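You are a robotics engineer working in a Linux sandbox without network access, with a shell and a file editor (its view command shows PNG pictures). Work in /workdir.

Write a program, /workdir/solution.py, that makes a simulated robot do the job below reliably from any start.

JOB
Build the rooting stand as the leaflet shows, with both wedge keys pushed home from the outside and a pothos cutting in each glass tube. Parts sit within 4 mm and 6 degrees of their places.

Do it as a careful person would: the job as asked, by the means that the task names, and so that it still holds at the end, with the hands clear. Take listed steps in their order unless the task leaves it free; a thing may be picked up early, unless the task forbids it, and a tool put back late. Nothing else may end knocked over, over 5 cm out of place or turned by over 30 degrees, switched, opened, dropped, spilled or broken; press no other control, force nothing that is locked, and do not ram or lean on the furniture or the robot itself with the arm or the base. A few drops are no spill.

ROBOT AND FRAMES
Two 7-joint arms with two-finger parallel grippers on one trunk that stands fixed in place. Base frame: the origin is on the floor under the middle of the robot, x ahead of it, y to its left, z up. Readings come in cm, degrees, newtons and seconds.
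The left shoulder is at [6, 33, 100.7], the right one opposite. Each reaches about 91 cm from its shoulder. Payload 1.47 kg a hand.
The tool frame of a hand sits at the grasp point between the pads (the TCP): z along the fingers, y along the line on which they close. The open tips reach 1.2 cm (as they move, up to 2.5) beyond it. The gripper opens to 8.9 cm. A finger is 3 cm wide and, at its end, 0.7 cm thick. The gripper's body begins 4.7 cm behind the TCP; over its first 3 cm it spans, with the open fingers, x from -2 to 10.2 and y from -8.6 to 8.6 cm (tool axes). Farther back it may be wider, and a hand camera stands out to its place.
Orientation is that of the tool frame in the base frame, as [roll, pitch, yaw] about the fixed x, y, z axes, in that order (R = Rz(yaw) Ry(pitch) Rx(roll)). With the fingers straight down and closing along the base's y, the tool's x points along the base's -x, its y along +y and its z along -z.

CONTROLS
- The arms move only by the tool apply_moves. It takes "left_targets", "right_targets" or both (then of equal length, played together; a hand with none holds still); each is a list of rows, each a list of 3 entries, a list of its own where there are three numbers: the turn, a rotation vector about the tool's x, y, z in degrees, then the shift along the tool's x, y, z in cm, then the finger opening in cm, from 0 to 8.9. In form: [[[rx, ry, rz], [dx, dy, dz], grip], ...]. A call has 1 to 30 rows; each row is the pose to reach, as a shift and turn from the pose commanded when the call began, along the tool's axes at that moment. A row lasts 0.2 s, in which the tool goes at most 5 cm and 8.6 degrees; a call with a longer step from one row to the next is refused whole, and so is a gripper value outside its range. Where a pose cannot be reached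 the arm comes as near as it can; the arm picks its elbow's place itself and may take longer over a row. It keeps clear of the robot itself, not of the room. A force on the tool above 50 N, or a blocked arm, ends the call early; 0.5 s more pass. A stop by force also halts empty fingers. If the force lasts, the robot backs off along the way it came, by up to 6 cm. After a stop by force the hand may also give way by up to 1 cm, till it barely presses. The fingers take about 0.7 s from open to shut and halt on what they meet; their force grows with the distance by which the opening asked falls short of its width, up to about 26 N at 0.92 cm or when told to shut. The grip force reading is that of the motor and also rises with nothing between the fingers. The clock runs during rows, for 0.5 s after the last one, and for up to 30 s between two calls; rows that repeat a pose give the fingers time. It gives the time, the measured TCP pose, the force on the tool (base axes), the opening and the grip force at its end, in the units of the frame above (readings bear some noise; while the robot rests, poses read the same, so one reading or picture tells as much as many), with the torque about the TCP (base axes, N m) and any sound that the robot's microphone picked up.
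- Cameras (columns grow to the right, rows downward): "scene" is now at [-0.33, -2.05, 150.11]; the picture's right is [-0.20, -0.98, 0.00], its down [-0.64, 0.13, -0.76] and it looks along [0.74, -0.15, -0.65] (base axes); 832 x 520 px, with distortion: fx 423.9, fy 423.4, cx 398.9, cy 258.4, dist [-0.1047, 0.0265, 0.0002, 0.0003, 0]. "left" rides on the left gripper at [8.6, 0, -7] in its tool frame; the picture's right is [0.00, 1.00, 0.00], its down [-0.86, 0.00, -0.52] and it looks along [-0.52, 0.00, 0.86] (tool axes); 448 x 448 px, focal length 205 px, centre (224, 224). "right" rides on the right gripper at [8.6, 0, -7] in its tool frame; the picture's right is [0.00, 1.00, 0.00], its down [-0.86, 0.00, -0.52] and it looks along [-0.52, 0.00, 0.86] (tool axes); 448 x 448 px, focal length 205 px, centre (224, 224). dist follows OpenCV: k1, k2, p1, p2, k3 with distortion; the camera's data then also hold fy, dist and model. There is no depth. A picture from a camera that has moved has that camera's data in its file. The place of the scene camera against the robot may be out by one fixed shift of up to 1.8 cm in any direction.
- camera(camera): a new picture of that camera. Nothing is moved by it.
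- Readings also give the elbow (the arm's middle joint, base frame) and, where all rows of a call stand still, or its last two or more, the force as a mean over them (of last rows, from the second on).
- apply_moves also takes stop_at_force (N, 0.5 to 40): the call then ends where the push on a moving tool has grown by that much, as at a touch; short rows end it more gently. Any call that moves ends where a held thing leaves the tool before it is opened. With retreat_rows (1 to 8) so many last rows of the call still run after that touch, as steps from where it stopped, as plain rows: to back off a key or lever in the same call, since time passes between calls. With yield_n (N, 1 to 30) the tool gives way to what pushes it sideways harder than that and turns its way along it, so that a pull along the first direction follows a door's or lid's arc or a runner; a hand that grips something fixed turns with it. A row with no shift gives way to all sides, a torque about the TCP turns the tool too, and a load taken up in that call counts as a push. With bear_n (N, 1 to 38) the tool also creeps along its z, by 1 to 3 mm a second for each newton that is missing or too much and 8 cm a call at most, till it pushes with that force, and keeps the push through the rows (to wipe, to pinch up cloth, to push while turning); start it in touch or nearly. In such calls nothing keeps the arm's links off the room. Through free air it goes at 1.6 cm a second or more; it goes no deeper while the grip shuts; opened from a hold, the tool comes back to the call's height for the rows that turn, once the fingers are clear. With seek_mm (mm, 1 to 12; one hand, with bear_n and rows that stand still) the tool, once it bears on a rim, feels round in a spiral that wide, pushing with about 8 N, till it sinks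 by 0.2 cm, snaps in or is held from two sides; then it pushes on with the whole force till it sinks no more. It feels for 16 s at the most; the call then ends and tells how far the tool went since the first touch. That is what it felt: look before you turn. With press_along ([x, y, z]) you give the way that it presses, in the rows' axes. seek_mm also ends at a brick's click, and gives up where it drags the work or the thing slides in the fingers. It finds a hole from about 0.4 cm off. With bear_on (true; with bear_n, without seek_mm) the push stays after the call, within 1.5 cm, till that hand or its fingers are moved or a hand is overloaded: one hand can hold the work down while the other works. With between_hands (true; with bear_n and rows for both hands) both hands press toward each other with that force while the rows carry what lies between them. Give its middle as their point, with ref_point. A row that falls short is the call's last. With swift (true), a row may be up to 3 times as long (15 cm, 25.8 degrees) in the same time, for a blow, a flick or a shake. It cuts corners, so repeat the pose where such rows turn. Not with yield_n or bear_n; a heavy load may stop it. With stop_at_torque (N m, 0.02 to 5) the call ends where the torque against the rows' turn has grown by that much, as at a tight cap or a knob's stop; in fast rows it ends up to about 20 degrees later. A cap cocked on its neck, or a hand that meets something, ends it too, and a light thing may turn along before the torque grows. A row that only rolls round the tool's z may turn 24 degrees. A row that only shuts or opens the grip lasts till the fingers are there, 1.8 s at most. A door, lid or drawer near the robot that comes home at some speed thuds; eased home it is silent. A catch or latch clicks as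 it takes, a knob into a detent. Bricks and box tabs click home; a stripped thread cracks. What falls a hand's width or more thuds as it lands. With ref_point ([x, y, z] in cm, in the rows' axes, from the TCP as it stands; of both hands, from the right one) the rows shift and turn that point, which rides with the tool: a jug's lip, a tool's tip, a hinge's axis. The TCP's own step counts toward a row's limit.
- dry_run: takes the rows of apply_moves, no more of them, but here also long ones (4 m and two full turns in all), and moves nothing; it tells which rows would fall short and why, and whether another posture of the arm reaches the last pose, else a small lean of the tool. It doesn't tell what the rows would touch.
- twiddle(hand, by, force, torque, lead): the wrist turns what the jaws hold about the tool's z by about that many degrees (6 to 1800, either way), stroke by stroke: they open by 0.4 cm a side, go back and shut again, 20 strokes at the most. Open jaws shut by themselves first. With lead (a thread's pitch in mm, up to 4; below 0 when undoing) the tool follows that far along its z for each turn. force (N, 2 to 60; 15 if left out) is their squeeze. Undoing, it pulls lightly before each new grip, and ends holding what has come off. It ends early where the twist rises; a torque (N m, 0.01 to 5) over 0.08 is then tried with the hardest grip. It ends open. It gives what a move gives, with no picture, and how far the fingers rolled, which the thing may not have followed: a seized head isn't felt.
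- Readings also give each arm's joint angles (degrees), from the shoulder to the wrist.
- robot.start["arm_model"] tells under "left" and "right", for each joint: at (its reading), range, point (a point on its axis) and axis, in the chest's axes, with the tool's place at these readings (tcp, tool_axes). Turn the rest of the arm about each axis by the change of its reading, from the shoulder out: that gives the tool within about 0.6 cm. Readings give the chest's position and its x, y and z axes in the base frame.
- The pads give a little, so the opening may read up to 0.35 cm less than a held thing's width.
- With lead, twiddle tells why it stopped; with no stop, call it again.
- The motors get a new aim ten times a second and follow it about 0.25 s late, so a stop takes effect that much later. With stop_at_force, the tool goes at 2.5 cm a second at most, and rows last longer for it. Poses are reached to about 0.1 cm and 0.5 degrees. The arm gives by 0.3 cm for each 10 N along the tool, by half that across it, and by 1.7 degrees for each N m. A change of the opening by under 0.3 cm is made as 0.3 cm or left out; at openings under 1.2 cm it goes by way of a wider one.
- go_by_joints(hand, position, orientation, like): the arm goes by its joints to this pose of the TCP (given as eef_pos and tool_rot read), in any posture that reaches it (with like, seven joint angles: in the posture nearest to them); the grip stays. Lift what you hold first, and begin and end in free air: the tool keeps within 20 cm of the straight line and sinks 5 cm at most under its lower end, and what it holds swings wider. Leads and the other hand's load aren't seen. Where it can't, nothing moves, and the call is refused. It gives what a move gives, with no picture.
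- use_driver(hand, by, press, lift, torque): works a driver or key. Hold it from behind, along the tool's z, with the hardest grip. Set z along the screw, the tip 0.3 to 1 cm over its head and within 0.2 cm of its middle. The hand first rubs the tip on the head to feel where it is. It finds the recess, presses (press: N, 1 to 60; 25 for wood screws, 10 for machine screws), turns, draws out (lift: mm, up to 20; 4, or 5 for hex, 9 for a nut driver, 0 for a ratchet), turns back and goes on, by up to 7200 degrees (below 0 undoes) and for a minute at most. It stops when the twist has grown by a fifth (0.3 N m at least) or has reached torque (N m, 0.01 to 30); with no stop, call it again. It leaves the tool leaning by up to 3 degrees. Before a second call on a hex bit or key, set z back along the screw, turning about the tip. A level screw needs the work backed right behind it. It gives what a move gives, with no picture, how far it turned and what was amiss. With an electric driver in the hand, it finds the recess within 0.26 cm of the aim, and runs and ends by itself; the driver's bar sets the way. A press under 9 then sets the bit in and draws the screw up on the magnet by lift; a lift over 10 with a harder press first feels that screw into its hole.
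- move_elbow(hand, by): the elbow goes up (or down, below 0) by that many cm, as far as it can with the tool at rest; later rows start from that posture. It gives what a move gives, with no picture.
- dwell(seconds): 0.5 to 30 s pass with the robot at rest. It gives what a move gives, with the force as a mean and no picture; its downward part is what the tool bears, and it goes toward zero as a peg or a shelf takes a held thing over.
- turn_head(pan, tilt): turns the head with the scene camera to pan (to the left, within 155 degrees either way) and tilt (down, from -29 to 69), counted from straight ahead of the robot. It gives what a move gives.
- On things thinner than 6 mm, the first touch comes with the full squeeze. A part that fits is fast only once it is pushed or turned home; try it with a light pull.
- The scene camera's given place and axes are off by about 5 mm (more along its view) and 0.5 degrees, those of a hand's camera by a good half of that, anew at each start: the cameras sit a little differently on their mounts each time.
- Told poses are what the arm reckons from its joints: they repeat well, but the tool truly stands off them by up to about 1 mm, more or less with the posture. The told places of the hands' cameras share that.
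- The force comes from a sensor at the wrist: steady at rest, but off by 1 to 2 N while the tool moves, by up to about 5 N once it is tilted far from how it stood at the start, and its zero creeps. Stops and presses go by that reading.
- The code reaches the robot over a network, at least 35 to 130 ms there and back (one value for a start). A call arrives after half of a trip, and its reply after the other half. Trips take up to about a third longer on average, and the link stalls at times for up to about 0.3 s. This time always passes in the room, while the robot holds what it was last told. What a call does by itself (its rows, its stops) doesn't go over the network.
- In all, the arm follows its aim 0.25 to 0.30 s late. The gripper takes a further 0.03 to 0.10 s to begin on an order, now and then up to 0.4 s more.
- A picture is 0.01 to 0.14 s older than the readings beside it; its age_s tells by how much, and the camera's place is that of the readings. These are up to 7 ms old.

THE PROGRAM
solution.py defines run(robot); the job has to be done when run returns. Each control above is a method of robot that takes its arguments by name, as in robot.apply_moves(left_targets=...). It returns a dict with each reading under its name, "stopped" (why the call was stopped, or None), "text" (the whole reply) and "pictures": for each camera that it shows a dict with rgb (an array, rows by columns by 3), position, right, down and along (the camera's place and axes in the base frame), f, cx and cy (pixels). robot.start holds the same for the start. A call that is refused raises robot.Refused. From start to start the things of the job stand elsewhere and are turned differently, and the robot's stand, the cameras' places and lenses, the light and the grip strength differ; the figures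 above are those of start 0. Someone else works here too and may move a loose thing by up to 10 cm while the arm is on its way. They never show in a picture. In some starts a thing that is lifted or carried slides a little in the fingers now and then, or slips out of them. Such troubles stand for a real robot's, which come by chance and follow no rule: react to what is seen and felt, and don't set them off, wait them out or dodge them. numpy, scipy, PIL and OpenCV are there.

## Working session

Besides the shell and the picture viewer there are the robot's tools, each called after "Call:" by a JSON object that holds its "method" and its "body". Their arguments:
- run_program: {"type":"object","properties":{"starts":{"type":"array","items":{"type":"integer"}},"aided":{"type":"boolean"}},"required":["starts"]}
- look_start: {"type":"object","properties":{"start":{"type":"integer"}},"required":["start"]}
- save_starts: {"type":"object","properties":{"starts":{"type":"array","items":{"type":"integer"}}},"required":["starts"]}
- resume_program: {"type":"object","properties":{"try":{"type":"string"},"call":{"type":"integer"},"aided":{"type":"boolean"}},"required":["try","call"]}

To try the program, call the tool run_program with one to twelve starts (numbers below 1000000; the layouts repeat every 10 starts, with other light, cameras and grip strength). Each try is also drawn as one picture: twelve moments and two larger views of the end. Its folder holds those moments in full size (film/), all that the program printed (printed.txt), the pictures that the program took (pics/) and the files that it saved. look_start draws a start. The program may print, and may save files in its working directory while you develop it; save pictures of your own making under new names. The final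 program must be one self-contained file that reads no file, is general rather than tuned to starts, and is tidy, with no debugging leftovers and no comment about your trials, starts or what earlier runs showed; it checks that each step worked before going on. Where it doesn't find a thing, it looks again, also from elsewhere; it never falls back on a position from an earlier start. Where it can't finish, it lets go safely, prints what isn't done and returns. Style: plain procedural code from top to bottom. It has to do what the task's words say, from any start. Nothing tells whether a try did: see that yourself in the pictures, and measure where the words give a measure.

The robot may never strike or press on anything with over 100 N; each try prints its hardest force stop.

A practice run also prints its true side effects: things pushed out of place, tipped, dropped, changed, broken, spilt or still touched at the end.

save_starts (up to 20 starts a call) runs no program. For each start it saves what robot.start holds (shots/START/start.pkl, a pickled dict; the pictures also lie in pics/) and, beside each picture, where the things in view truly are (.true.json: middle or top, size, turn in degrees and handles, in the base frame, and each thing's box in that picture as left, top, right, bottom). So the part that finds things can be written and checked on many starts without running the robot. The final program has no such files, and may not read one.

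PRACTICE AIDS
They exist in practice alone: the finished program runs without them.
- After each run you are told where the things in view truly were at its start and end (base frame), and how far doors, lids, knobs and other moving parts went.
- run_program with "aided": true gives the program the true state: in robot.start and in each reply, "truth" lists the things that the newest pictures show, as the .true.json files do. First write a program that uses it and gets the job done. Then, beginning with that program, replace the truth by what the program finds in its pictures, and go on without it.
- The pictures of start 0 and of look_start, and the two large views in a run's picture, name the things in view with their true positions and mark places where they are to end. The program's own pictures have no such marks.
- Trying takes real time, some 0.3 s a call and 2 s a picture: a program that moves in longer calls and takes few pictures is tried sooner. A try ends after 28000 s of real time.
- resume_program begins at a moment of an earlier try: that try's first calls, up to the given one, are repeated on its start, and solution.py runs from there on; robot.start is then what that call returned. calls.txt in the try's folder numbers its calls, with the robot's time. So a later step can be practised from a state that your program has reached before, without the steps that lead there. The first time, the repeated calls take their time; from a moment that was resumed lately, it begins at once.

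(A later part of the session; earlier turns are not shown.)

```bash
cd /workdir && wc -l src/*.py && cat src/a_base.py src/b_shapes.py src/c_vision.py
```

```text
   89 src/a_base.py
  124 src/b_shapes.py
  301 src/c_vision.py
  176 src/d_motion.py
  161 src/e_find.py
  311 src/f_handle.py
  268 src/g_job.py
   50 src/z_debug.py
 1480 total
"""Builds the rooting stand: uprights, two rails, wedge keys, glass tubes and cuttings.

Lengths are in cm and angles in degrees. Poses are 4 x 4 matrices in the base frame.
"""
from itertools import product

import cv2
import numpy as np
from scipy.optimize import least_squares
from scipy.spatial.transform import Rotation

UP = np.array([0.0, 0.0, 1.0])
HANDS = ("left", "right")
FULL_OPEN = 8.9

S = {}          # the robot, its last readings and what has been learnt about the cameras
THINGS = {}     # name -> shape, pose, what it sits on, and the hand that holds it (its pose is then in the tool frame)


class Trouble(Exception):
    """A step did not go as planned."""


# ---------------------------------------------------------------- poses

def turn(vector):
    return cv2.Rodrigues(np.radians(np.asarray(vector, float)))[0]


def turn_of(R):
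    return Rotation.from_matrix(R).as_rotvec(degrees=True)


def frame(p=(0, 0, 0), R=None):
    T = np.eye(4)
    T[:3, 3] = p
    if R is not None:
        T[:3, :3] = R
    return T


def flat(x, y, z, yaw):
    return frame((x, y, z), turn((0, 0, yaw)))


def inverse(T):
    return frame(-T[:3, :3].T @ T[:3, 3], T[:3, :3].T)


def apply(T, points):
    return np.asarray(points, float) @ T[:3, :3].T + T[:3, 3]


def shifted(T, by):
    return frame(T[:3, 3] + by, T[:3, :3])


def nudged(T, step, about=(0, 0, 0)):
    """T after a shift and a turn (six numbers) in its own axes, round a point of its own."""
    R, about = turn(step[3:]), np.asarray(about, float)
    return T @ frame(step[:3] + about - R @ about, R)


def unit(v):
    v = np.asarray(v, float)
    return v / (np.linalg.norm(v, axis=-1, keepdims=True) + 1e-12)


def wrap(angle, period=360.0):
    return (angle + period / 2) % period - period / 2


def heading(v):
    return float(np.degrees(np.arctan2(v[1], v[0])))


def along(T, towards):
    """The heading of a thing's length, taken the way that is nearer to a heading."""
    return towards + wrap(heading(T[:3, 0]) - towards, 180)


def angle_between(a, b):
    return float(np.degrees(np.arccos(np.clip(unit(a) @ unit(b), -1, 1))))


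def tool_axes(azimuth, tilt):
    """Fingers down, then swung out towards the azimuth by the tilt, with the camera on the upper side."""
    return turn((0, 0, azimuth)) @ turn((0, -tilt, 0)) @ np.diag([1.0, -1.0, -1.0])


# ---------------------------------------------------------------- shapes
# Every shape is a set of prisms. Points along their edges are what is matched to the pictures.

CELL = 0.04


def rectangle(half_x, half_y, x=0.0, y=0.0):
    return np.array([(-half_x, -half_y), (half_x, -half_y), (half_x, half_y), (-half_x, half_y)]) + (x, y)


def circle(radius, x=0.0):
    a = np.linspace(0, 2 * np.pi, 24, endpoint=False)
    return radius * np.c_[np.cos(a), np.sin(a)] + (x, 0)


def ring_samples(ring, spacing, corner):
    """Points on a closed line with its direction there; lines of many corners are circles."""
    after, before = np.roll(ring, -1, 0), np.roll(ring, 1, 0)
    if len(ring) >= 24:
        return ring, unit(after - before)
    points, ways = [], []
    for a, b in zip(ring, after):
        length = np.linalg.norm(b - a)
        margin = min(corner, 0.35 * length) / length
        count = max(2, round(length / spacing))
        points += [a + (b - a) * t for t in np.linspace(margin, 1 - margin, count)]
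        ways += [unit(b - a)] * count
    return np.array(points), np.array(ways)


def prism(outline, holes, z0, z1, axes=np.eye(3), spacing=0.6, corner=0.6, ribs=False, blind=False):
    """An outline (anticlockwise) with holes, drawn out from z0 to z1 along the last of the axes.

    An edge point holds its place, its direction, the normals of its two faces and the way to its twin
    on the other side of the prism.
    """
    rows = []
    for ring, inner in [(outline, False)] + [(h[::-1], True) for h in holes]:
        points, ways = ring_samples(ring, spacing * (0.7 if inner else 1), 0.22 if inner else corner)
        for z, face in ((z1, UP), (z0, -UP))[:1 if inner and blind else 2]:
            twin = face * (z0 - z1) * (not (inner and blind))
            rows += [np.r_[p, z, w, 0, face, w[1], -w[0], 0, twin] for p, w in zip(points, ways)]
        for a, b, c in zip(np.roll(ring, 1, 0), ring, np.roll(ring, -1, 0)):
            u, v = unit(b - a), unit(c - b)
            if ribs and u[0] * v[1] - u[1] * v[0] > 0.5:
                rows += [np.r_[b, z, UP, u[1], -u[0], 0, v[1], -v[0], 0, 0, 0, 0] for z in np.linspace(z0, z1, 7)[1:-1]]
    low, high = np.min(outline, 0), np.max(outline, 0)
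    mask = np.zeros(np.ceil((high - low) / CELL).astype(int)[::-1] + 1, np.uint8)
    for ring, value in [(outline, 1)] + [(h, 0) for h in holes]:
        cv2.fillPoly(mask, [np.round((ring - low) / CELL).astype(np.int32)], value)
    return dict(edges=np.array(rows).reshape(-1, 5, 3) @ axes.T, axes=axes, mask=mask,
                low=np.r_[low, z0], high=np.r_[high, z1])


def shape(*prisms, barrel=None, clear=False, level=None, rings=()):
    """A barrel (radius, z0, z1) is a round side, whose outline depends on the eye. Clear things hide nothing.

    Rings (radius, z) mark room that the thing takes up beyond its prisms.
    """
    edges = np.vstack([p["edges"] for p in prisms])
    points = np.vstack([edges[:, 0]] + [np.c_[circle(r)[::2], np.full(12, z)] for r, z in rings])
    return dict(prisms=() if clear else prisms, edges=edges, points=points, low=points.min(0), high=points.max(0),
                barrel=barrel, level=level or points[:, 2].max())


def board(length, width, thickness, slot, blind=False):
    holes = [circle(1.42, x) for x in HOLES] + [rectangle(0.65, slot / 2, x) for x in (-SLOT, SLOT)]
    return shape(prism(rectangle(length / 2, width / 2), holes, 0, thickness, blind=blind))


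HOLES = np.array([-7.2, -2.4, 2.4, 7.2])        # along the base and the rails
SLOT, WEB = 11.2, 1.95                          # the slots' place, and the wood between two holes
RACK_HOLES = np.array([-8.1, -2.7, 2.7, 8.1])   # along the two holders
BASE_TOP, RAIL = 2.4, 1.27
TENON, WIDE_STEP, LONG_STEP, UPRIGHT_TOP = 1.5, 5.0, 10.58, 14.88
KEY_HEAD, KEY_TOP = 0.42, 2.4                   # where the head begins along the key, and its height
TUBE_TOP = 13.5
CORK, PLUG, STEM = 1.62, 1.2, 5.6               # the cork's cap above its seat, its plug and the stem below

STEPS = [(1.28, 0), (1.28, TENON), (2.6, TENON), (2.6, WIDE_STEP), (1.78, WIDE_STEP), (1.78, LONG_STEP - 0.15),
         (1.63, LONG_STEP), (1.28, LONG_STEP), (1.28, UPRIGHT_TOP - 0.45), (1.04, UPRIGHT_TOP)]
SHAPES = {
    "base": board(28.0, 9.2, BASE_TOP, 2.7, blind=True),
    "wide rail": board(27.0, 5.6, RAIL, 3.7),
    "long rail": board(31.2, 4.6, RAIL, 2.7),
    "upright": shape(prism(np.array(STEPS + [(-y, z) for y, z in STEPS[::-1]]), [rectangle(0.66, 0.55, 0, 12.15)],
                           -0.59, 0.59, np.array([[0, 0, 1.0], [1, 0, 0], [0, 1, 0]]), 0.45, 0.25, ribs=True)),
    "key": shape(prism(np.array([(-2, 0), (2, 0), (2, KEY_TOP), (KEY_HEAD, KEY_TOP), (KEY_HEAD, 0.78), (-2, 0.54)]), [],
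                       -0.58, 0.58, np.array([[1.0, 0, 0], [0, 0, -1], [0, 1, 0]]), 0.25, 0.2, ribs=True), level=0.5),
    "block": shape(prism(rectangle(5.5, 4.0), [rectangle(0.73, 1.43, x) for x in (-2.8, 2.8)], 0, 1.8, blind=True)),
    "tube holder": shape(prism(rectangle(11.0, 2.6), [circle(1.48, x) for x in RACK_HOLES], 0, 3.0, blind=True)),
    "cutting holder": shape(prism(rectangle(11.6, 2.6), [], 6.6, 7.4), prism(rectangle(11.6, 2.6), [], 0, 0.8)),
    "tube": shape(prism(circle(1.345), [circle(1.03)], TUBE_TOP - 0.05, TUBE_TOP, blind=True), prism(circle(1.06), [], 0, 0.2),
                  barrel=(1.32, 2.0, TUBE_TOP - 0.5), clear=True, rings=[(1.3, z) for z in range(1, 13)]),
    "cutting": shape(prism(circle(1.6), [], 0, CORK), barrel=(1.6, 0.3, CORK - 0.3),
                     rings=[(0.4, -STEM), (1.0, -PLUG), (1.0, 3), (1.8, 4), (1.8, 5), (1.7, 6), (1.5, 7.6)]),
}


def add(name, T, on=None):
    """Enters a thing; its name is that of its shape, with a number behind it where there are several."""
    THINGS[name] = dict(name=name, shape=SHAPES[name.rstrip(" 1234")], T=T, on=on, hand=None,
                        match=0.0, count=0, pivot=(0, 0, 0), lost=False, doubts=0)
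    return THINGS[name]


def family(name):
    """A thing and all that sits on it."""
    return [THINGS[name]] + [t for child in THINGS.values() if child["on"] == name for t in family(child["name"])]


def put(name, T):
    """Gives a thing a new pose and carries along what sits on it."""
    change = T @ np.linalg.inv(THINGS[name]["T"])
    for thing in family(name):
        thing["T"] = change @ thing["T"]


def pose(name):
    """The present pose of a thing in the base frame."""
    thing = THINGS[name]
    return tool_pose(thing["hand"]) @ thing["T"] if thing["hand"] else thing["T"]


# ---------------------------------------------------------------- pictures

EDGE_NOISE = 0.5                                            # pixels
WOBBLE = np.array([0.03, 0.03, 0.03, 0.06, 0.06, 0.06])     # of a reading of the tool's pose
MOUNT_SLACK = np.array([0.2, 0.2, 0.4, 0.3, 0.3, 0.3])   # of a camera on its hand


def tool_pose(hand):
    R = Rotation.from_euler("xyz", S["last"][hand + "_tool_rot"], degrees=True).as_matrix()
    return frame(S["last"][hand + "_eef_pos"], R)


def opening(hand):
    return S["last"][hand + "_grip_width"]


def picture(hand):
    """A picture from a hand's camera, with the state of both hands and of what they hold."""
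    shot = S["robot"].camera(camera=hand)["pictures"][hand]
    return dict(hand=hand, image=shot["rgb"].astype(np.float32), f=shot["f"], wobble=np.zeros(6),
                centre=np.array([shot["cx"], shot["cy"]]) - 0.5,
                tool={h: tool_pose(h) for h in HANDS}, width={h: opening(h) for h in HANDS})


def camera_pose(view):
    return nudged(view["tool"][view["hand"]] @ S["camera"][view["hand"]], S["mount"][view["hand"]] + view["wobble"])


def to_pixels(view, local):
    return local[..., :2] / np.maximum(local[..., 2:], 0.5) * view["f"] + view["centre"]


def project(view, points):
    return to_pixels(view, apply(inverse(camera_pose(view)), points))


def sample(image, pixels, outside=0.0):
    grid = pixels.astype(np.float32).reshape(len(pixels), -1, 2)
    values = cv2.remap(image, grid, None, cv2.INTER_LINEAR, borderValue=outside)
    return values.reshape(pixels.shape[:-1] + image.shape[2:])


def pose_in(view, thing):
    """The pose of a thing in the base frame at the time of a picture."""
    if thing["hand"] is None:
        return thing["T"]
    tool, camera = view["tool"][thing["hand"]], S["camera"][thing["hand"]]
    if thing["hand"] == view["hand"]:
        tool = nudged(tool @ camera, view["wobble"]) @ inverse(camera)
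    return tool @ thing["T"]


def blocked(solid, T, points, eye):
    """Which of the points a prism with pose T hides from the eye."""
    into = inverse(T @ frame(R=solid["axes"]))
    start = apply(into, points)
    way = apply(into, eye) - start + 1e-9
    a, b = (solid["low"] - start) / way, (solid["high"] - start) / way
    near, far = np.maximum(np.minimum(a, b).max(1), 0), np.minimum(np.maximum(a, b).min(1), 1)
    hit = near < far
    if hit.any() and solid["mask"] is not None:
        t = near[hit, None] + (far - near)[hit, None] * np.linspace(0.01, 0.99, 16)
        cell = np.round((start[hit, None, :2] + t[..., None] * way[hit, None, :2] - solid["low"][:2]) / CELL)
        cell = np.clip(cell.astype(int), 0, np.array(solid["mask"].shape[::-1]) - 1)
        hit[hit] = solid["mask"][cell[..., 1], cell[..., 0]].any(1)
    return hit


def tip_reach(width):
    """How far the finger tips reach beyond the TCP at an opening."""
    return float(np.interp(width, (0, 1.5, 3, 4.5, 6, 7.5, 8.9), (2.5, 2.53, 2.48, 2.35, 2.1, 1.72, 1.2)))


def hand_boxes(width, grow=0.0):
    """Boxes (low, high) round the fingers, their links and the gripper's body, in the tool frame."""
    tip, half = tip_reach(width), width / 2
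    sides = [((-1.6, half, tip - 1.2), (1.6, half + 0.75, tip)),
             ((-1.6, half, tip - 4.2), (1.6, half + 1.15, tip - 1.2)),
             ((-1.6, half + 0.3, tip - 6.0), (1.6, half + 2.4, tip - 3.4)),
             ((-1.6, half + 0.3, -8.5), (1.6, half + 4.8, tip - 5.2))]
    boxes = sides + [((a[0], -b[1], a[2]), (b[0], -a[1], b[2])) for a, b in sides]
    boxes += [((-3.2, -5.6, -16), (3.2, 5.6, -7.3)), ((-6.5, -2.5, -17), (-3, 2.5, -9.5)),
              ((-5.0, -5.0, -32), (5.0, 5.0, -16))]
    return [(np.array(a) - grow, np.array(b) + grow) for a, b in boxes]


def hidden_by_hands(view, points, pixels, grow=0.15):
    height, width = view["image"].shape[:2]
    hidden = (pixels < 4).any(1) | (pixels > (width - 5, height - 5)).any(1)
    hidden |= pixels[:, 1] > 372 + 55 * np.clip((abs(pixels[:, 0] - 224) - 130) / 94, 0, 1) ** 2
    eye = camera_pose(view)[:3, 3]
    for hand in HANDS:
        for low, high in hand_boxes(view["width"][hand], grow):
            hidden |= blocked(dict(low=low, high=high, axes=np.eye(3), mask=None), view["tool"][hand], points, eye)
    return hidden


def leafy(view, pixels):
    """Which of the pixels lie on or beside a leaf."""
    if "leaves" not in view:
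        red, green, blue = cv2.GaussianBlur(view["image"], (0, 0), 1.0).transpose(2, 0, 1)
        view["leaves"] = cv2.dilate(np.float32(green > 1.25 * np.maximum(red, blue) + 4), np.ones((5, 5)))
    return sample(view["leaves"], pixels) > 0.5


def visible_edges(view, thing):
    """The edge points of a thing that should show in a picture: place and direction in its own frame, and weight."""
    T, camera = pose_in(view, thing), camera_pose(view)
    eye, edges = apply(inverse(T), camera[:3, 3]), thing["shape"]["edges"]
    if thing["shape"]["barrel"]:
        radius, z0, z1 = thing["shape"]["barrel"]
        spread = np.degrees(np.arccos(min(1, radius / np.hypot(eye[0], eye[1]))))
        for side in (-1, 1):
            R = turn((0, 0, heading(eye) + side * spread))
            edges = np.vstack([edges] + [[[R @ (radius, 0, z), UP, R @ (1, 0.1, 0), R @ (1, -0.1, 0), 0 * UP]]
                                         for z in np.arange(z0, z1, 0.3)])
    point, way, face_a, face_b, twin = edges.transpose(1, 0, 2)
    sight = unit(eye - point)
    a, b = (face_a * sight).sum(1), (face_b * sight).sum(1)
    outline = (a > 0) != (b > 0)
    pixel, normal = edge_geometry(view, thing, point, way)[1:3]
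    apart = abs(((project(view, apply(T, point + twin)) - pixel) * normal).sum(1)) + 9 * ~twin.any(1)
    keep = (outline | ((np.minimum(a, b) > 0) & (apart > 3))) & (abs((way * sight).sum(1)) < 0.95)
    world = apply(T, point + 0.06 * (face_a + face_b))
    local = apply(inverse(camera), world)
    keep &= (local[:, 2] > 2) & ~leafy(view, pixel)
    keep[keep] = ~hidden_by_hands(view, world[keep], to_pixels(view, local[keep]))
    for other in THINGS.values():
        for solid in other["shape"]["prisms"] * bool(keep.any()):
            keep[keep] = ~blocked(solid, pose_in(view, other), world[keep], camera[:3, 3])
    return point[keep], way[keep], np.where(outline[keep], 1.0, 0.5)


def edge_geometry(view, thing, point, way):
    """Edge points in the camera's frame, their pixels, the edges' normals there, and pixels along these per cm."""
    M = inverse(camera_pose(view)) @ pose_in(view, thing)
    local = apply(M, point)
    pixel = to_pixels(view, local)
    along = unit(to_pixels(view, apply(M, point + 0.01 * way)) - pixel)
    normal = np.c_[-along[:, 1], along[:, 0]]
    slope = np.stack([((to_pixels(view, local + 0.01 * e) - pixel) * normal).sum(1) * 100 for e in np.eye(3)], 1)
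    return local, pixel, normal, slope


def nearest_edges(view, pixel, normal, reach):
    """For each pixel, how far along its normal the picture's edge lies, and how strong that edge is."""
    s = np.arange(-reach - 2.5, reach + 2.51, 0.5)
    along = np.c_[normal[:, 1], -normal[:, 0]]
    line = pixel[:, None] + s[:, None] * normal[:, None]
    profile = sum(sample(view["image"], line + k * along[:, None]) for k in (-1, 0, 1)) / 3
    rise = (profile[:, 4:] - profile[:, :-4] + 1.5 * (profile[:, 3:-1] - profile[:, 1:-3])) / 3.5
    strength = np.sqrt((rise ** 2).sum(2) / 3 + 2 * rise.var(2))
    left, middle, right = strength[:, :-2], strength[:, 1:-1], strength[:, 2:]
    s = s[3:-3]
    merit = np.where((middle >= left) & (middle > right), np.sqrt(middle) * np.exp(-(s / reach) ** 2), 0)
    best, rows = merit.argmax(1), np.arange(len(pixel))
    left, middle, right = left[rows, best], middle[rows, best], right[rows, best]
    offset = s[best] + 0.25 * np.clip((left - right) / (left - 2 * middle + right - 1e-6), -1, 1)
    contrast = 100 * middle / (profile[rows, best + 3].mean(1) + 40)
    return offset, np.where(merit[rows, best] > 0, contrast, 0)


def lever(slope, arm):
    """Change of pixel distances with a shift (cm) and a turn (degrees), for points at the given arms."""
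    return np.c_[slope, np.radians(np.cross(arm, slope))]


def fit(views, slacks, reaches=(3, 2, 1.5, 1.5), mounts=False):
    """Moves the named things, each within its slack, till their edges lie on the edges in the pictures.

    What sits on a thing moves with it. With mounts, the cameras' places on the hands are found as well.
    Each thing gets a "match": the share of its edge points that lie on an edge in the pictures.
    """
    names = list(slacks)
    members = [(i, t) for i, name in enumerate(names) for t in family(name)]
    start = [THINGS[name]["T"].copy() for name in names]
    slack = np.concatenate(list(slacks.values()) + [WOBBLE * (len(views) > 1)] * len(views) + [MOUNT_SLACK * mounts] * 2)
    slack += 1e-5
    x = np.concatenate([np.zeros(6 * (len(names) + len(views)))] + [S["mount"][h] * mounts for h in HANDS])
    for view in views:
        view["wobble"] = np.zeros(6)
    for round_, reach in enumerate(reaches):
        if round_ in (0, 2):
            seen = [(j, i, k, *visible_edges(view, t)) for j, view in enumerate(views) for k, (i, t) in enumerate(members)]
        rows = [np.zeros((0, len(x) + 3))]
        for j, i, k, point, way, trust in (entry for entry in seen if len(entry[3]) > 2):
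            view, thing = views[j], members[k][1]
            local, pixel, normal, slope = edge_geometry(view, thing, point, way)
            offset, contrast = nearest_edges(view, pixel, normal, reach)
            into = inverse(pose_in(view, THINGS[names[i]])) @ camera_pose(view)
            J = np.zeros((len(point), len(x) // 6, 6))
            J[:, i] = lever(slope @ into[:3, :3].T, apply(into, local) - THINGS[names[i]]["pivot"])
            J[:, len(names) + j] = -lever(slope, local) * (thing["hand"] != view["hand"])
            J[:, HANDS.index(view["hand"]) - 2] = -lever(slope, local)
            weight = trust * np.clip((contrast - 1.5) / 4, 0, 1)
            rows.append(np.c_[J.reshape(len(point), -1), offset, weight, np.full(len(point), k)])
        rows = np.vstack(rows)
        J, (offset, weight, owner) = rows[:, :-3], rows[:, -3:].T
        step = np.zeros(len(x))
        for scale in reach * np.array([0.8, 0.5, 0.3, 0.25]):
            w = weight / (1 + ((offset - J @ step) / scale) ** 2) ** 2 / EDGE_NOISE ** 2
            step = np.linalg.solve(J.T @ (J * w[:, None]) + np.diag(slack ** -2.0), J.T @ (w * offset) - x / slack ** 2)
        x += step
        blocks = x.reshape(-1, 6).copy()
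        for i, name in enumerate(names):
            put(name, nudged(start[i], blocks[i], THINGS[name]["pivot"]))
        for j, view in enumerate(views):
            view["wobble"] = blocks[len(names) + j]
        if mounts:
            S["mount"] = dict(zip(HANDS, blocks[-2:]))
    good = (abs(offset - J @ step) < 0.7) & (weight > 0.1)
    for k, (_, thing) in enumerate(members):
        thing["count"] = int((owner == k).sum())
        thing["match"] = float(good[owner == k].sum() / max(thing["count"], 1))


def match(name):
    """How well a thing, with all that sits on it, lay on the edges in the last fit."""
    things = family(name)
    return sum(t["match"] * t["count"] for t in things) / (sum(t["count"] for t in things) + 5)


# ---------------------------------------------------------------- searching the table

GRID = np.stack(np.meshgrid(np.arange(44, 90, 0.25), np.arange(-46, 48, 0.25), indexing="ij"), -1)
KERNEL = np.stack(np.meshgrid(*[np.arange(-70, 71) / 4] * 2, indexing="ij"), -1)
FOUND = 0.45                                            # the least match of a thing that counts as found
LYING = np.array([1.0, 1.0, 0.03, 0.05, 0.05, 6.0])     # the slack of a thing that rests on the table


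def on_plane(view, image, z):
    """A picture as it falls on a level plane over the table, and where the plane shows in it."""
    points = np.c_[GRID.reshape(-1, 2), np.full(GRID.size // 2, z)]
    pixels = project(view, points)
    few = np.s_[::4, ::4]
    shown = ~hidden_by_hands(view, points.reshape(*GRID.shape[:2], 3)[few].reshape(-1, 3),
                             pixels.reshape(GRID.shape)[few].reshape(-1, 2), 0.4)
    shown = shown.reshape(GRID[few].shape[:2]).repeat(4, 0).repeat(4, 1)
    return sample(image, pixels.reshape(GRID.shape)), shown


def tint(view):
    """For each pixel, from 0 to 1, how surely its colour is not the table's."""
    if "tint" not in view:
        light = np.log(cv2.GaussianBlur(view["image"], (0, 0), 0.8) + 6)
        table, shown = on_plane(view, light, S["table"])
        table = table[shown & (table[..., 2] > np.median(table[shown][:, 2]))]
        hue = np.linalg.norm(np.diff(light - np.median(table - table[:, :1], 0), axis=2), axis=2)
        dark = np.median(table[:, 1]) - light[..., 1]
        view["tint"] = np.clip(np.maximum((hue - 0.035) / 0.05, (dark - 0.85) / 0.2), 0, 1).astype(np.float32)
    return view["tint"]


def cover(views, height):
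    """For each picture, a map of where something is at a height over the table; masked where it is hidden."""
    maps, shown = zip(*[on_plane(view, tint(view), S["table"] + height) for view in views])
    return np.ma.array(maps, mask=~np.array(shown))


def footprint(name, points, margin):
    """Which points of the table a thing stands over, with a margin."""
    local, form = apply(inverse(pose(name)), np.dstack([points, 0 * points[..., 0] + S["table"]])), THINGS[name]["shape"]
    return ((local > form["low"] - margin) & (local < form["high"] + margin))[..., :2].all(-1)


def candidates(views, form, taken, count):
    """The poses on the table at which a patch of the shape's size stands out best."""
    covered = cover(views, form["level"]).mean(0).filled(0.5).astype(np.float32)
    yaws = np.arange(0, 180, 180 / min(90, round(form["high"][0] * 8)))
    scores = []
    for yaw in yaws:
        beyond = (abs(KERNEL @ turn((0, 0, yaw))[:2, :2]) - form["high"][:2]).max(-1)
        inside, band = (beyond < 0) & (beyond > -0.9), (beyond > 0.3) & (beyond < 1.3)
        scores.append(cv2.filter2D(covered, -1, (inside / inside.sum() - band / band.sum()).astype(np.float32)))
    best, yaw = np.max(scores, 0), yaws[np.argmax(scores, 0)]
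    for name in taken:
        best[footprint(name, GRID, 0.3)] = -1
    poses = []
    for _ in range(count):
        cell = np.unravel_index(best.argmax(), best.shape)
        if best[cell] > 0.25:
            poses.append(flat(*GRID[cell], S["table"], yaw[cell]))
        best[np.linalg.norm(GRID - GRID[cell], axis=-1) < 2.0] = -1
    return poses


def search(views, name, taken):
    """Looks for a thing all over the table, away from the things that are taken. Tells whether it was found."""
    thing, trials = THINGS[name], []
    before = thing["T"]
    for T in candidates(views, thing["shape"], taken, 4) + [flat(*before[:2, 3], S["table"], heading(before[:3, 0]))]:
        for half_turn in (0, 180)[:1 + name.startswith("key")]:
            put(name, flat(*T[:3, 3], along(T, heading(before[:3, 0])) + half_turn))
            fit(views, {name: LYING}, (5, 3, 2, 1.5))
            trials.append((match(name), thing["T"]))
    score, T = max(trials, key=lambda trial: trial[0])
    put(name, T if score > FOUND else before)
    S['trials'] = sorted([round(t[0], 2) for t in trials])[::-1]  # DEBUG
    return score > FOUND
```

```bash
cd /workdir && cat src/d_motion.py src/e_find.py
```

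```text
# ---------------------------------------------------------------- arms

SHOULDER = {"left": np.array([6.0, 33.0, 100.7]), "right": np.array([6.0, -33.0, 100.7])}
ARM = 64.0      # from the shoulder to the wrist, with a little in reserve
CAMERA_BOXES = [((6.5, -2.5, -11.5), (11.5, 2.5, -5.5)), ((3.0, -1.5, -17.0), (11.5, 1.5, -9.0))]


def arm_chain(hand, angles):
    """The tool's pose, and a point on each joint's axis, for seven joint angles."""
    model, chest = S["robot"].start["arm_model"][hand], np.array(S["robot"].start["chest position"])
    T, points = frame(chest), []
    for point, axis, angle, at in zip(model["point"], model["axis"], angles, model["at"]):
        points.append(apply(T, point))
        R = turn(unit(axis) * (angle - at))
        T = T @ frame(point - R @ point, R)
    return T @ frame(model["tcp"], np.array(model["tool_axes"]).T), np.array(points)


def stretch(hand, T):
    """How far the wrist has to be from the shoulder at least, for a pose of the tool."""
    shoulder = apply(inverse(T), SHOULDER[hand])
    return float(np.hypot(np.hypot(shoulder[0], shoulder[1]) - 7.6, shoulder[2] + 24.7))


def posture(hand, T):
    """Joint angles for a pose, with the elbow up and the joints well inside their ranges."""
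    limits = np.array(S["robot"].start["arm_model"][hand]["range"])

    def misfit(q):
        reached, points = arm_chain(hand, q)
        error = inverse(T) @ reached
        return np.r_[error[:3, 3], 20 * cv2.Rodrigues(error[:3, :3])[0].ravel(),
                     0.002 * q[2], 0.001 * q[4], 0.0005 * q[6], 0.004 * (132 - points[3, 2])]

    trials = [least_squares(misfit, [10, 20, 0, 100, j5, 30, j7], bounds=(limits[:, 0] + 8, limits[:, 1] - 8),
                            max_nfev=40) for j5, j7 in ((0, 0), (50, -80), (-50, 80))]
    return [float(q) for q in min(trials, key=lambda trial: trial.cost).x]


def force(hand):
    return np.array(S["last"][hand + "_ft_force"])


def torque(hand):
    return np.array(S["last"][hand + "_ft_torque"])


def note(hand, reply, aim):
    """Keeps the readings, and the pose that the arm was last told, which its next rows count from."""
    S["last"] = reply
    error = inverse(tool_pose(hand)) @ aim
    slack = 0.3 + 0.03 * np.linalg.norm(force(hand))
    reached = np.linalg.norm(error[:3, 3]) < slack and np.linalg.norm(turn_of(error[:3, :3])) < 5 * slack
    S["aim"][hand] = aim if reached and not reply["stopped"] else tool_pose(hand)
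    return reply["stopped"] or ("fell short" if np.linalg.norm(error[:3, 3]) > 0.9 else None)


def azimuth_of(T):
    return wrap(heading(T[:3, 1]) + 90)


def between(a, b, step):
    """Poses on the straight way from one pose to another, close enough for rows. The hand swings by way of the front."""
    swing = azimuth_of(b) - azimuth_of(a)
    swing = wrap(swing) if abs(swing) > 300 else swing
    shift, spin = b[:3, 3] - a[:3, 3], turn_of(a[:3, :3].T @ turn(-swing * UP) @ b[:3, :3])
    count = int(max(1, np.ceil(np.linalg.norm(shift) / step), np.ceil((np.linalg.norm(spin) + abs(swing)) / 7)))
    return [frame(a[:3, 3] + shift * t, turn(swing * t * UP) @ a[:3, :3] @ turn(spin * t))
            for t in np.arange(1, count + 1) / count]


def move(hand, *goals, step=2.5, **options):
    """Takes the tool through the poses on straight lines. Gives the reason if it was stopped."""
    path = [T for a, b in zip((S["aim"][hand],) + goals, goals) for T in between(a, b, step)]
    for first in range(0, len(path), 30):
        part = path[first:first + 30]
        steps = [inverse(S["aim"][hand]) @ T for T in part]
        rows = [[turn_of(T[:3, :3]).tolist(), T[:3, 3].tolist(), S["grip"][hand]] for T in steps]
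        stopped = note(hand, S["robot"].apply_moves(**{hand + "_targets": rows}, **options), part[-1])
        if stopped:
            return stopped
    return None


def travel(hand, goal):
    """Goes to a pose in free air by the joints, which also brings the arm into a good posture."""
    try:
        reply = S["robot"].go_by_joints(hand=hand, position=goal[:3, 3].tolist(), like=posture(hand, goal),
                                        orientation=Rotation.from_matrix(goal[:3, :3]).as_euler("xyz", True).tolist())
    except S["robot"].Refused:
        return move(hand, goal)
    return note(hand, reply, goal)


def grip(hand, width):
    S["grip"][hand] = float(np.clip(width, 0, FULL_OPEN))
    rows = [[[0, 0, 0], [0, 0, 0], S["grip"][hand]]]
    note(hand, S["robot"].apply_moves(**{hand + "_targets": rows}), S["aim"][hand])
    return opening(hand)


def viewpoint(hand, target, distance, azimuth, tilt=31.0):
    """The tool pose at which the hand's camera looks at a point from a distance."""
    R, camera = tool_axes(azimuth, tilt), S["camera"][hand]
    return frame(np.asarray(target, float) - R @ (camera[:3, 3] + distance * camera[:3, 2]), R)


# ---------------------------------------------------------------- keeping clear

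def cloud(*left_out):
    """Points on all the things that stand on the table."""
    return np.vstack([[(0, 0, -100.0)]] + [apply(t["T"], t["shape"]["points"]) for t in THINGS.values()
                                           if t["hand"] is None and t["name"] not in left_out])


def box_gap(points, low, high):
    return float(np.linalg.norm(np.maximum(np.maximum(low - points, points - high), 0), axis=1).min())


def hand_gap(T, width, points):
    """How near the hand comes to the points. The finger tips, which are placed exactly, count as a little smaller."""
    local = apply(inverse(T), points)
    local = np.vstack([local[np.linalg.norm(local - (0, 0, -10), axis=1) < 25], (99, 0, 0)])
    gaps = [box_gap(local, np.array(low), np.array(high)) for low, high in hand_boxes(width) + CAMERA_BOXES]
    corners = [apply(T, (x, y, z))[2] - S["table"] for x, z in ((-6.5, -9.5), (11.5, -5.5), (-5, -32)) for y in (-3, 3)]
    return min(gaps + corners)


def load_gap(T, name, points):
    """How near a held thing comes to the points, for a pose of the tool."""
    form = THINGS[name]["shape"]
    return box_gap(apply(inverse(T @ THINGS[name]["T"]), points), form["low"], form["high"])


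def ceiling():
    return cloud()[:, 2].max()


def go(hand, goal, width=None):
    """Takes the empty hand up, over everything, and down to a pose. The fingers get their width before it comes down."""
    now, level, points = S["aim"][hand], max(ceiling(), S["table"] + 15) + 9, cloud()
    width = width or opening(hand)
    near = np.linalg.norm(now[:3, 3] - goal[:3, 3]) < 12 and angle_between(now[:3, 0], goal[:3, 0]) < 35
    over = now
    if not (near and min(hand_gap(T, max(width, opening(hand)), points) for T in between(now, goal, 1.5)) > 1.0):
        if now[2, 3] < level - 1:
            move(hand, raised(hand, now, level))
        over = raised(hand, goal, level)
        travel(hand, over)
    if abs(opening(hand) - width) > 0.2:
        grip(hand, width)
    if over is not goal:
        move(hand, goal)


def raised(hand, T, level):
    """A pose brought up to a level, and drawn in towards the shoulder as far as the arm's reach needs."""
    if T[2, 3] > level - 1:
        return T
    T = shifted(T, UP * (level - T[2, 3]))
    inwards = unit((SHOULDER[hand] - T[:3, 3]) * (1, 1, 0))
    return shifted(T, inwards * 1.1 * max(0, stretch(hand, T) - ARM + 0.5))


def begin(robot):
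    S.clear()
    THINGS.clear()
    S.update(robot=robot, last=robot.start, table=74.0, mount={h: np.zeros(6) for h in HANDS}, camera={}, homes=[])
    S["aim"] = {h: tool_pose(h) for h in HANDS}
    S["grip"] = {h: min(opening(h), FULL_OPEN) for h in HANDS}
    for hand in HANDS:
        shot = robot.start["pictures"][hand]
        u, _, v = np.linalg.svd(np.c_[shot["right"], shot["down"], shot["along"]])
        S["camera"][hand] = inverse(tool_pose(hand)) @ frame(shot["position"], u @ v)


# ---------------------------------------------------------------- finding the things

LOOKOUTS = {"left": [((58, 28), 32, 0), ((63, 6), 33, -15), ((68, 26), 31, 35)],
            "right": [((57, -30), 34, 0), ((66, -20), 34, 15), ((62, -2), 33, 65)]}
PARKED = {"left": ((47, 36, 29), 0, 31), "right": ((54, -29, 27), 70, 70)}     # from where the right hand watches
SEEN_BY = {"base": "left", "wide rail": "left", "long rail": "left", "block": "left",
           "tube holder": "right", "cutting holder": "right", "key 1": "left", "key 2": "left"}
RESTING = np.array([0.3, 0.3, 0.06, 0.03, 0.03, 1.5])       # slack of a thing on the table whose place is known
SEATED = np.array([0.05, 0.05, 0.04, 0.4, 0.4, 1.0])        # and of a part that sits in another


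def other(hand):
    return HANDS[hand == "left"]


def held_by(hand):
    return next((name for name, thing in THINGS.items() if thing["hand"] == hand), None)


def park(hand):
    """Takes a hand, with what it may hold, to its own side."""
    place, azimuth, tilt = PARKED[hand]
    place, name = place + S["table"] * UP, held_by(hand)
    if name:
        carry(name, frame(place + (0, np.sign(place[1]) * 4, 0), S["aim"][hand][:3, :3]) @ THINGS[name]["T"])
    elif np.linalg.norm(S["aim"][hand][:3, 3] - place) > 1:
        go(hand, frame(place, tool_axes(azimuth, tilt)))


def overview(hand, aside=0.0):
    """Pictures of the hand's half of the table from above."""
    park(other(hand))
    views = []
    for (x, y), distance, azimuth in LOOKOUTS[hand]:
        go(hand, viewpoint(hand, (x - aside, y + aside, S["table"] + 1), distance, azimuth + 4 * aside), FULL_OPEN)
        views.append(picture(hand))
    return views


def roots():
    return [name for name, thing in THINGS.items() if thing["on"] is None and thing["hand"] is None]


def root(name):
    return root(THINGS[name]["on"]) if THINGS[name]["on"] else name


def enter(name):
    """Enters a thing that is still to be found, with what it holds."""
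    nowhere = flat(0, 0, -100, 0 if "holder" in name else 90)
    add(name, nowhere)
    contents = {"block": ("upright", (-2.8, 2.8), 0.3), "tube holder": ("tube", RACK_HOLES, 0.6),
                "cutting holder": ("cutting", RACK_HOLES, 7.4)}
    if name in contents:
        kind, places, z = contents[name]
        for k, x in enumerate(places):
            add(f"{kind} {k + 1}", nowhere @ flat(x, 0, z, 0), name)


def survey():
    """Finds all the things, the height of the table and the cameras' places on the hands."""
    for hand in HANDS:
        move(hand, raised(hand, S["aim"][hand], S["table"] + 29))
    views = {hand: overview(hand) for hand in HANDS[::-1]}
    for name, hand in SEEN_BY.items():
        taken = roots()
        enter(name)
        if not search(views[hand], name, taken):
            find_again(name)
    park("right")
    close = []
    for azimuth, tilt in ((-70, 31), (10, 55)):
        go("left", viewpoint("left", apply(pose("base"), (0, 0, 1)) - (3, 0, 0), 24, azimuth, tilt))
        close.append(picture("left"))
    views = views["left"] + views["right"] + close + [picture("right")]
    fit(views, {name: RESTING + (0, 0, 0.5, 0, 0, 0) for name in roots()}, mounts=True)
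    S["table"] = float(np.mean([pose(name)[2, 3] for name in ("base", "wide rail", "long rail")]))
    for name in roots():
        put(name, flat(*pose(name)[:2, 3], S["table"], heading(pose(name)[:3, 0])))
    fit(views, {name: RESTING for name in roots()}, mounts=True)
    S["bare"] = cover(views[:-1], 0).min(0).filled(1) < 0.5
    S["bare"] |= np.any([footprint(name, GRID, 1.0) for name in roots()], 0)
    S["bare"] = cv2.medianBlur(np.uint8(S["bare"]), 7) > 0
    S["homes"] = [pose("base")] * 2


def base_is_off():
    """Whether the base has been moved from its place, where both hands reach it, and may still be slid back."""
    return any(np.linalg.norm(pose("base")[:3, 3] - T[:3, 3]) > 1.5 for T in S["homes"]) and not THINGS["wide rail"]["on"]


def look_for(name):
    """Searches the table for a thing, from one set of places after another. Tells whether it was found."""
    first = SEEN_BY.get(name, "left")
    THINGS[name]["lost"] = not any(
        not held_by(hand) and search(overview(hand, aside), name, [n for n in roots() if n != name])
        for hand, aside in ((first, 0), (other(first), 0), (first, 4), (other(first), 4)))
    dbg('   LOOKED FOR', name, THINGS[name]['lost'], S.get('trials'), _f(pose(name)[:3, 3]))  # DEBUG
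    if name == "base" and base_is_off():
        raise Trouble("the base has been moved")
    return not THINGS[name]["lost"]


def find_again(name):
    if not look_for(name):
        raise Trouble(f"the {name} was not found")


def grounded(name, T):
    """A pose of a thing, raised or lowered till it rests on the table."""
    return shifted(T, (S["table"] - apply(T, THINGS[name]["shape"]["points"])[:, 2].min()) * UP)


def still_there(name, views):
    """Tells whether a thing shows where it was or close by, and makes its pose more exact."""
    bottom = root(name)
    before, trials = grounded(bottom, pose(bottom)), []
    for shift in [0 * UP] + [0.5 * turn(angle * UP)[:, 0] for angle in range(0, 360, 60)]:
        put(bottom, shifted(before, shift))
        fit(views, {bottom: RESTING}, (4, 3, 2, 1.5))
        trials.append((match(bottom) - 0.06 * shift.any(), pose(bottom)))
        if trials[0][0] > 0.68:
            break
    score, T = max(trials, key=lambda trial: trial[0])
    there = score > 0.5 and np.linalg.norm(T[:3, 3] - before[:3, 3]) < 0.8
    put(bottom, T if there else before)
    dbg('   there?', name, '%.2f %.2f' % (score, match(name)), THINGS[name]['count'], len(trials), (T[:3, 3] - before[:3, 3]).round(2), '%.2f' % wrap(heading(T[:3, 0]) - heading(before[:3, 0])))  # DEBUG
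    return there


def all_in_place(views):
    """Tells whether all that should show in the pictures does. What does not is looked for."""
    missing = []
    for name in roots():
        before = pose(name)
        fit(views, {name: RESTING}, (4, 3, 2, 1.5))
        put(name, before)
        if match(name) < 0.28 and THINGS[name]["count"] >= 25 and THINGS[name]["doubts"] < 2:
            missing.append(name)
            dbg('   MISSING', name, '%.2f' % match(name), THINGS[name]['count'])  # DEBUG
    for name in missing:
        THINGS[name]["doubts"] += 1
        look_for(name)
    return not missing


def leans_anew(name, views):
    """An upright stands loosely in the block. Tells whether it shows with another lean than it had, and gives it that."""
    if THINGS[name]["on"] != "block":
        return False
    before, trials = pose(name), []
    for lean in (0, -12, -6, 6, 12):
        put(name, nudged(before, np.array([0, 0, 0, 0, lean, 0.0]), (0, 0, 0.7)))
        fit(views, {name: np.array([0.1, 0.1, 0.05, 0.3, 1.5, 1.0])}, (4, 3, 2, 1.5))
        trials.append((match(name) - 0.25 * (lean != 0), pose(name)))
    score, T = max(trials, key=lambda trial: trial[0])
    anew = score > 0.3 and angle_between(T[:3, 2], before[:3, 2]) > 3
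    put(name, T if anew else before)
    dbg('   lean?', name, _f([t[0] for t in trials]), anew)  # DEBUG
    return anew
```

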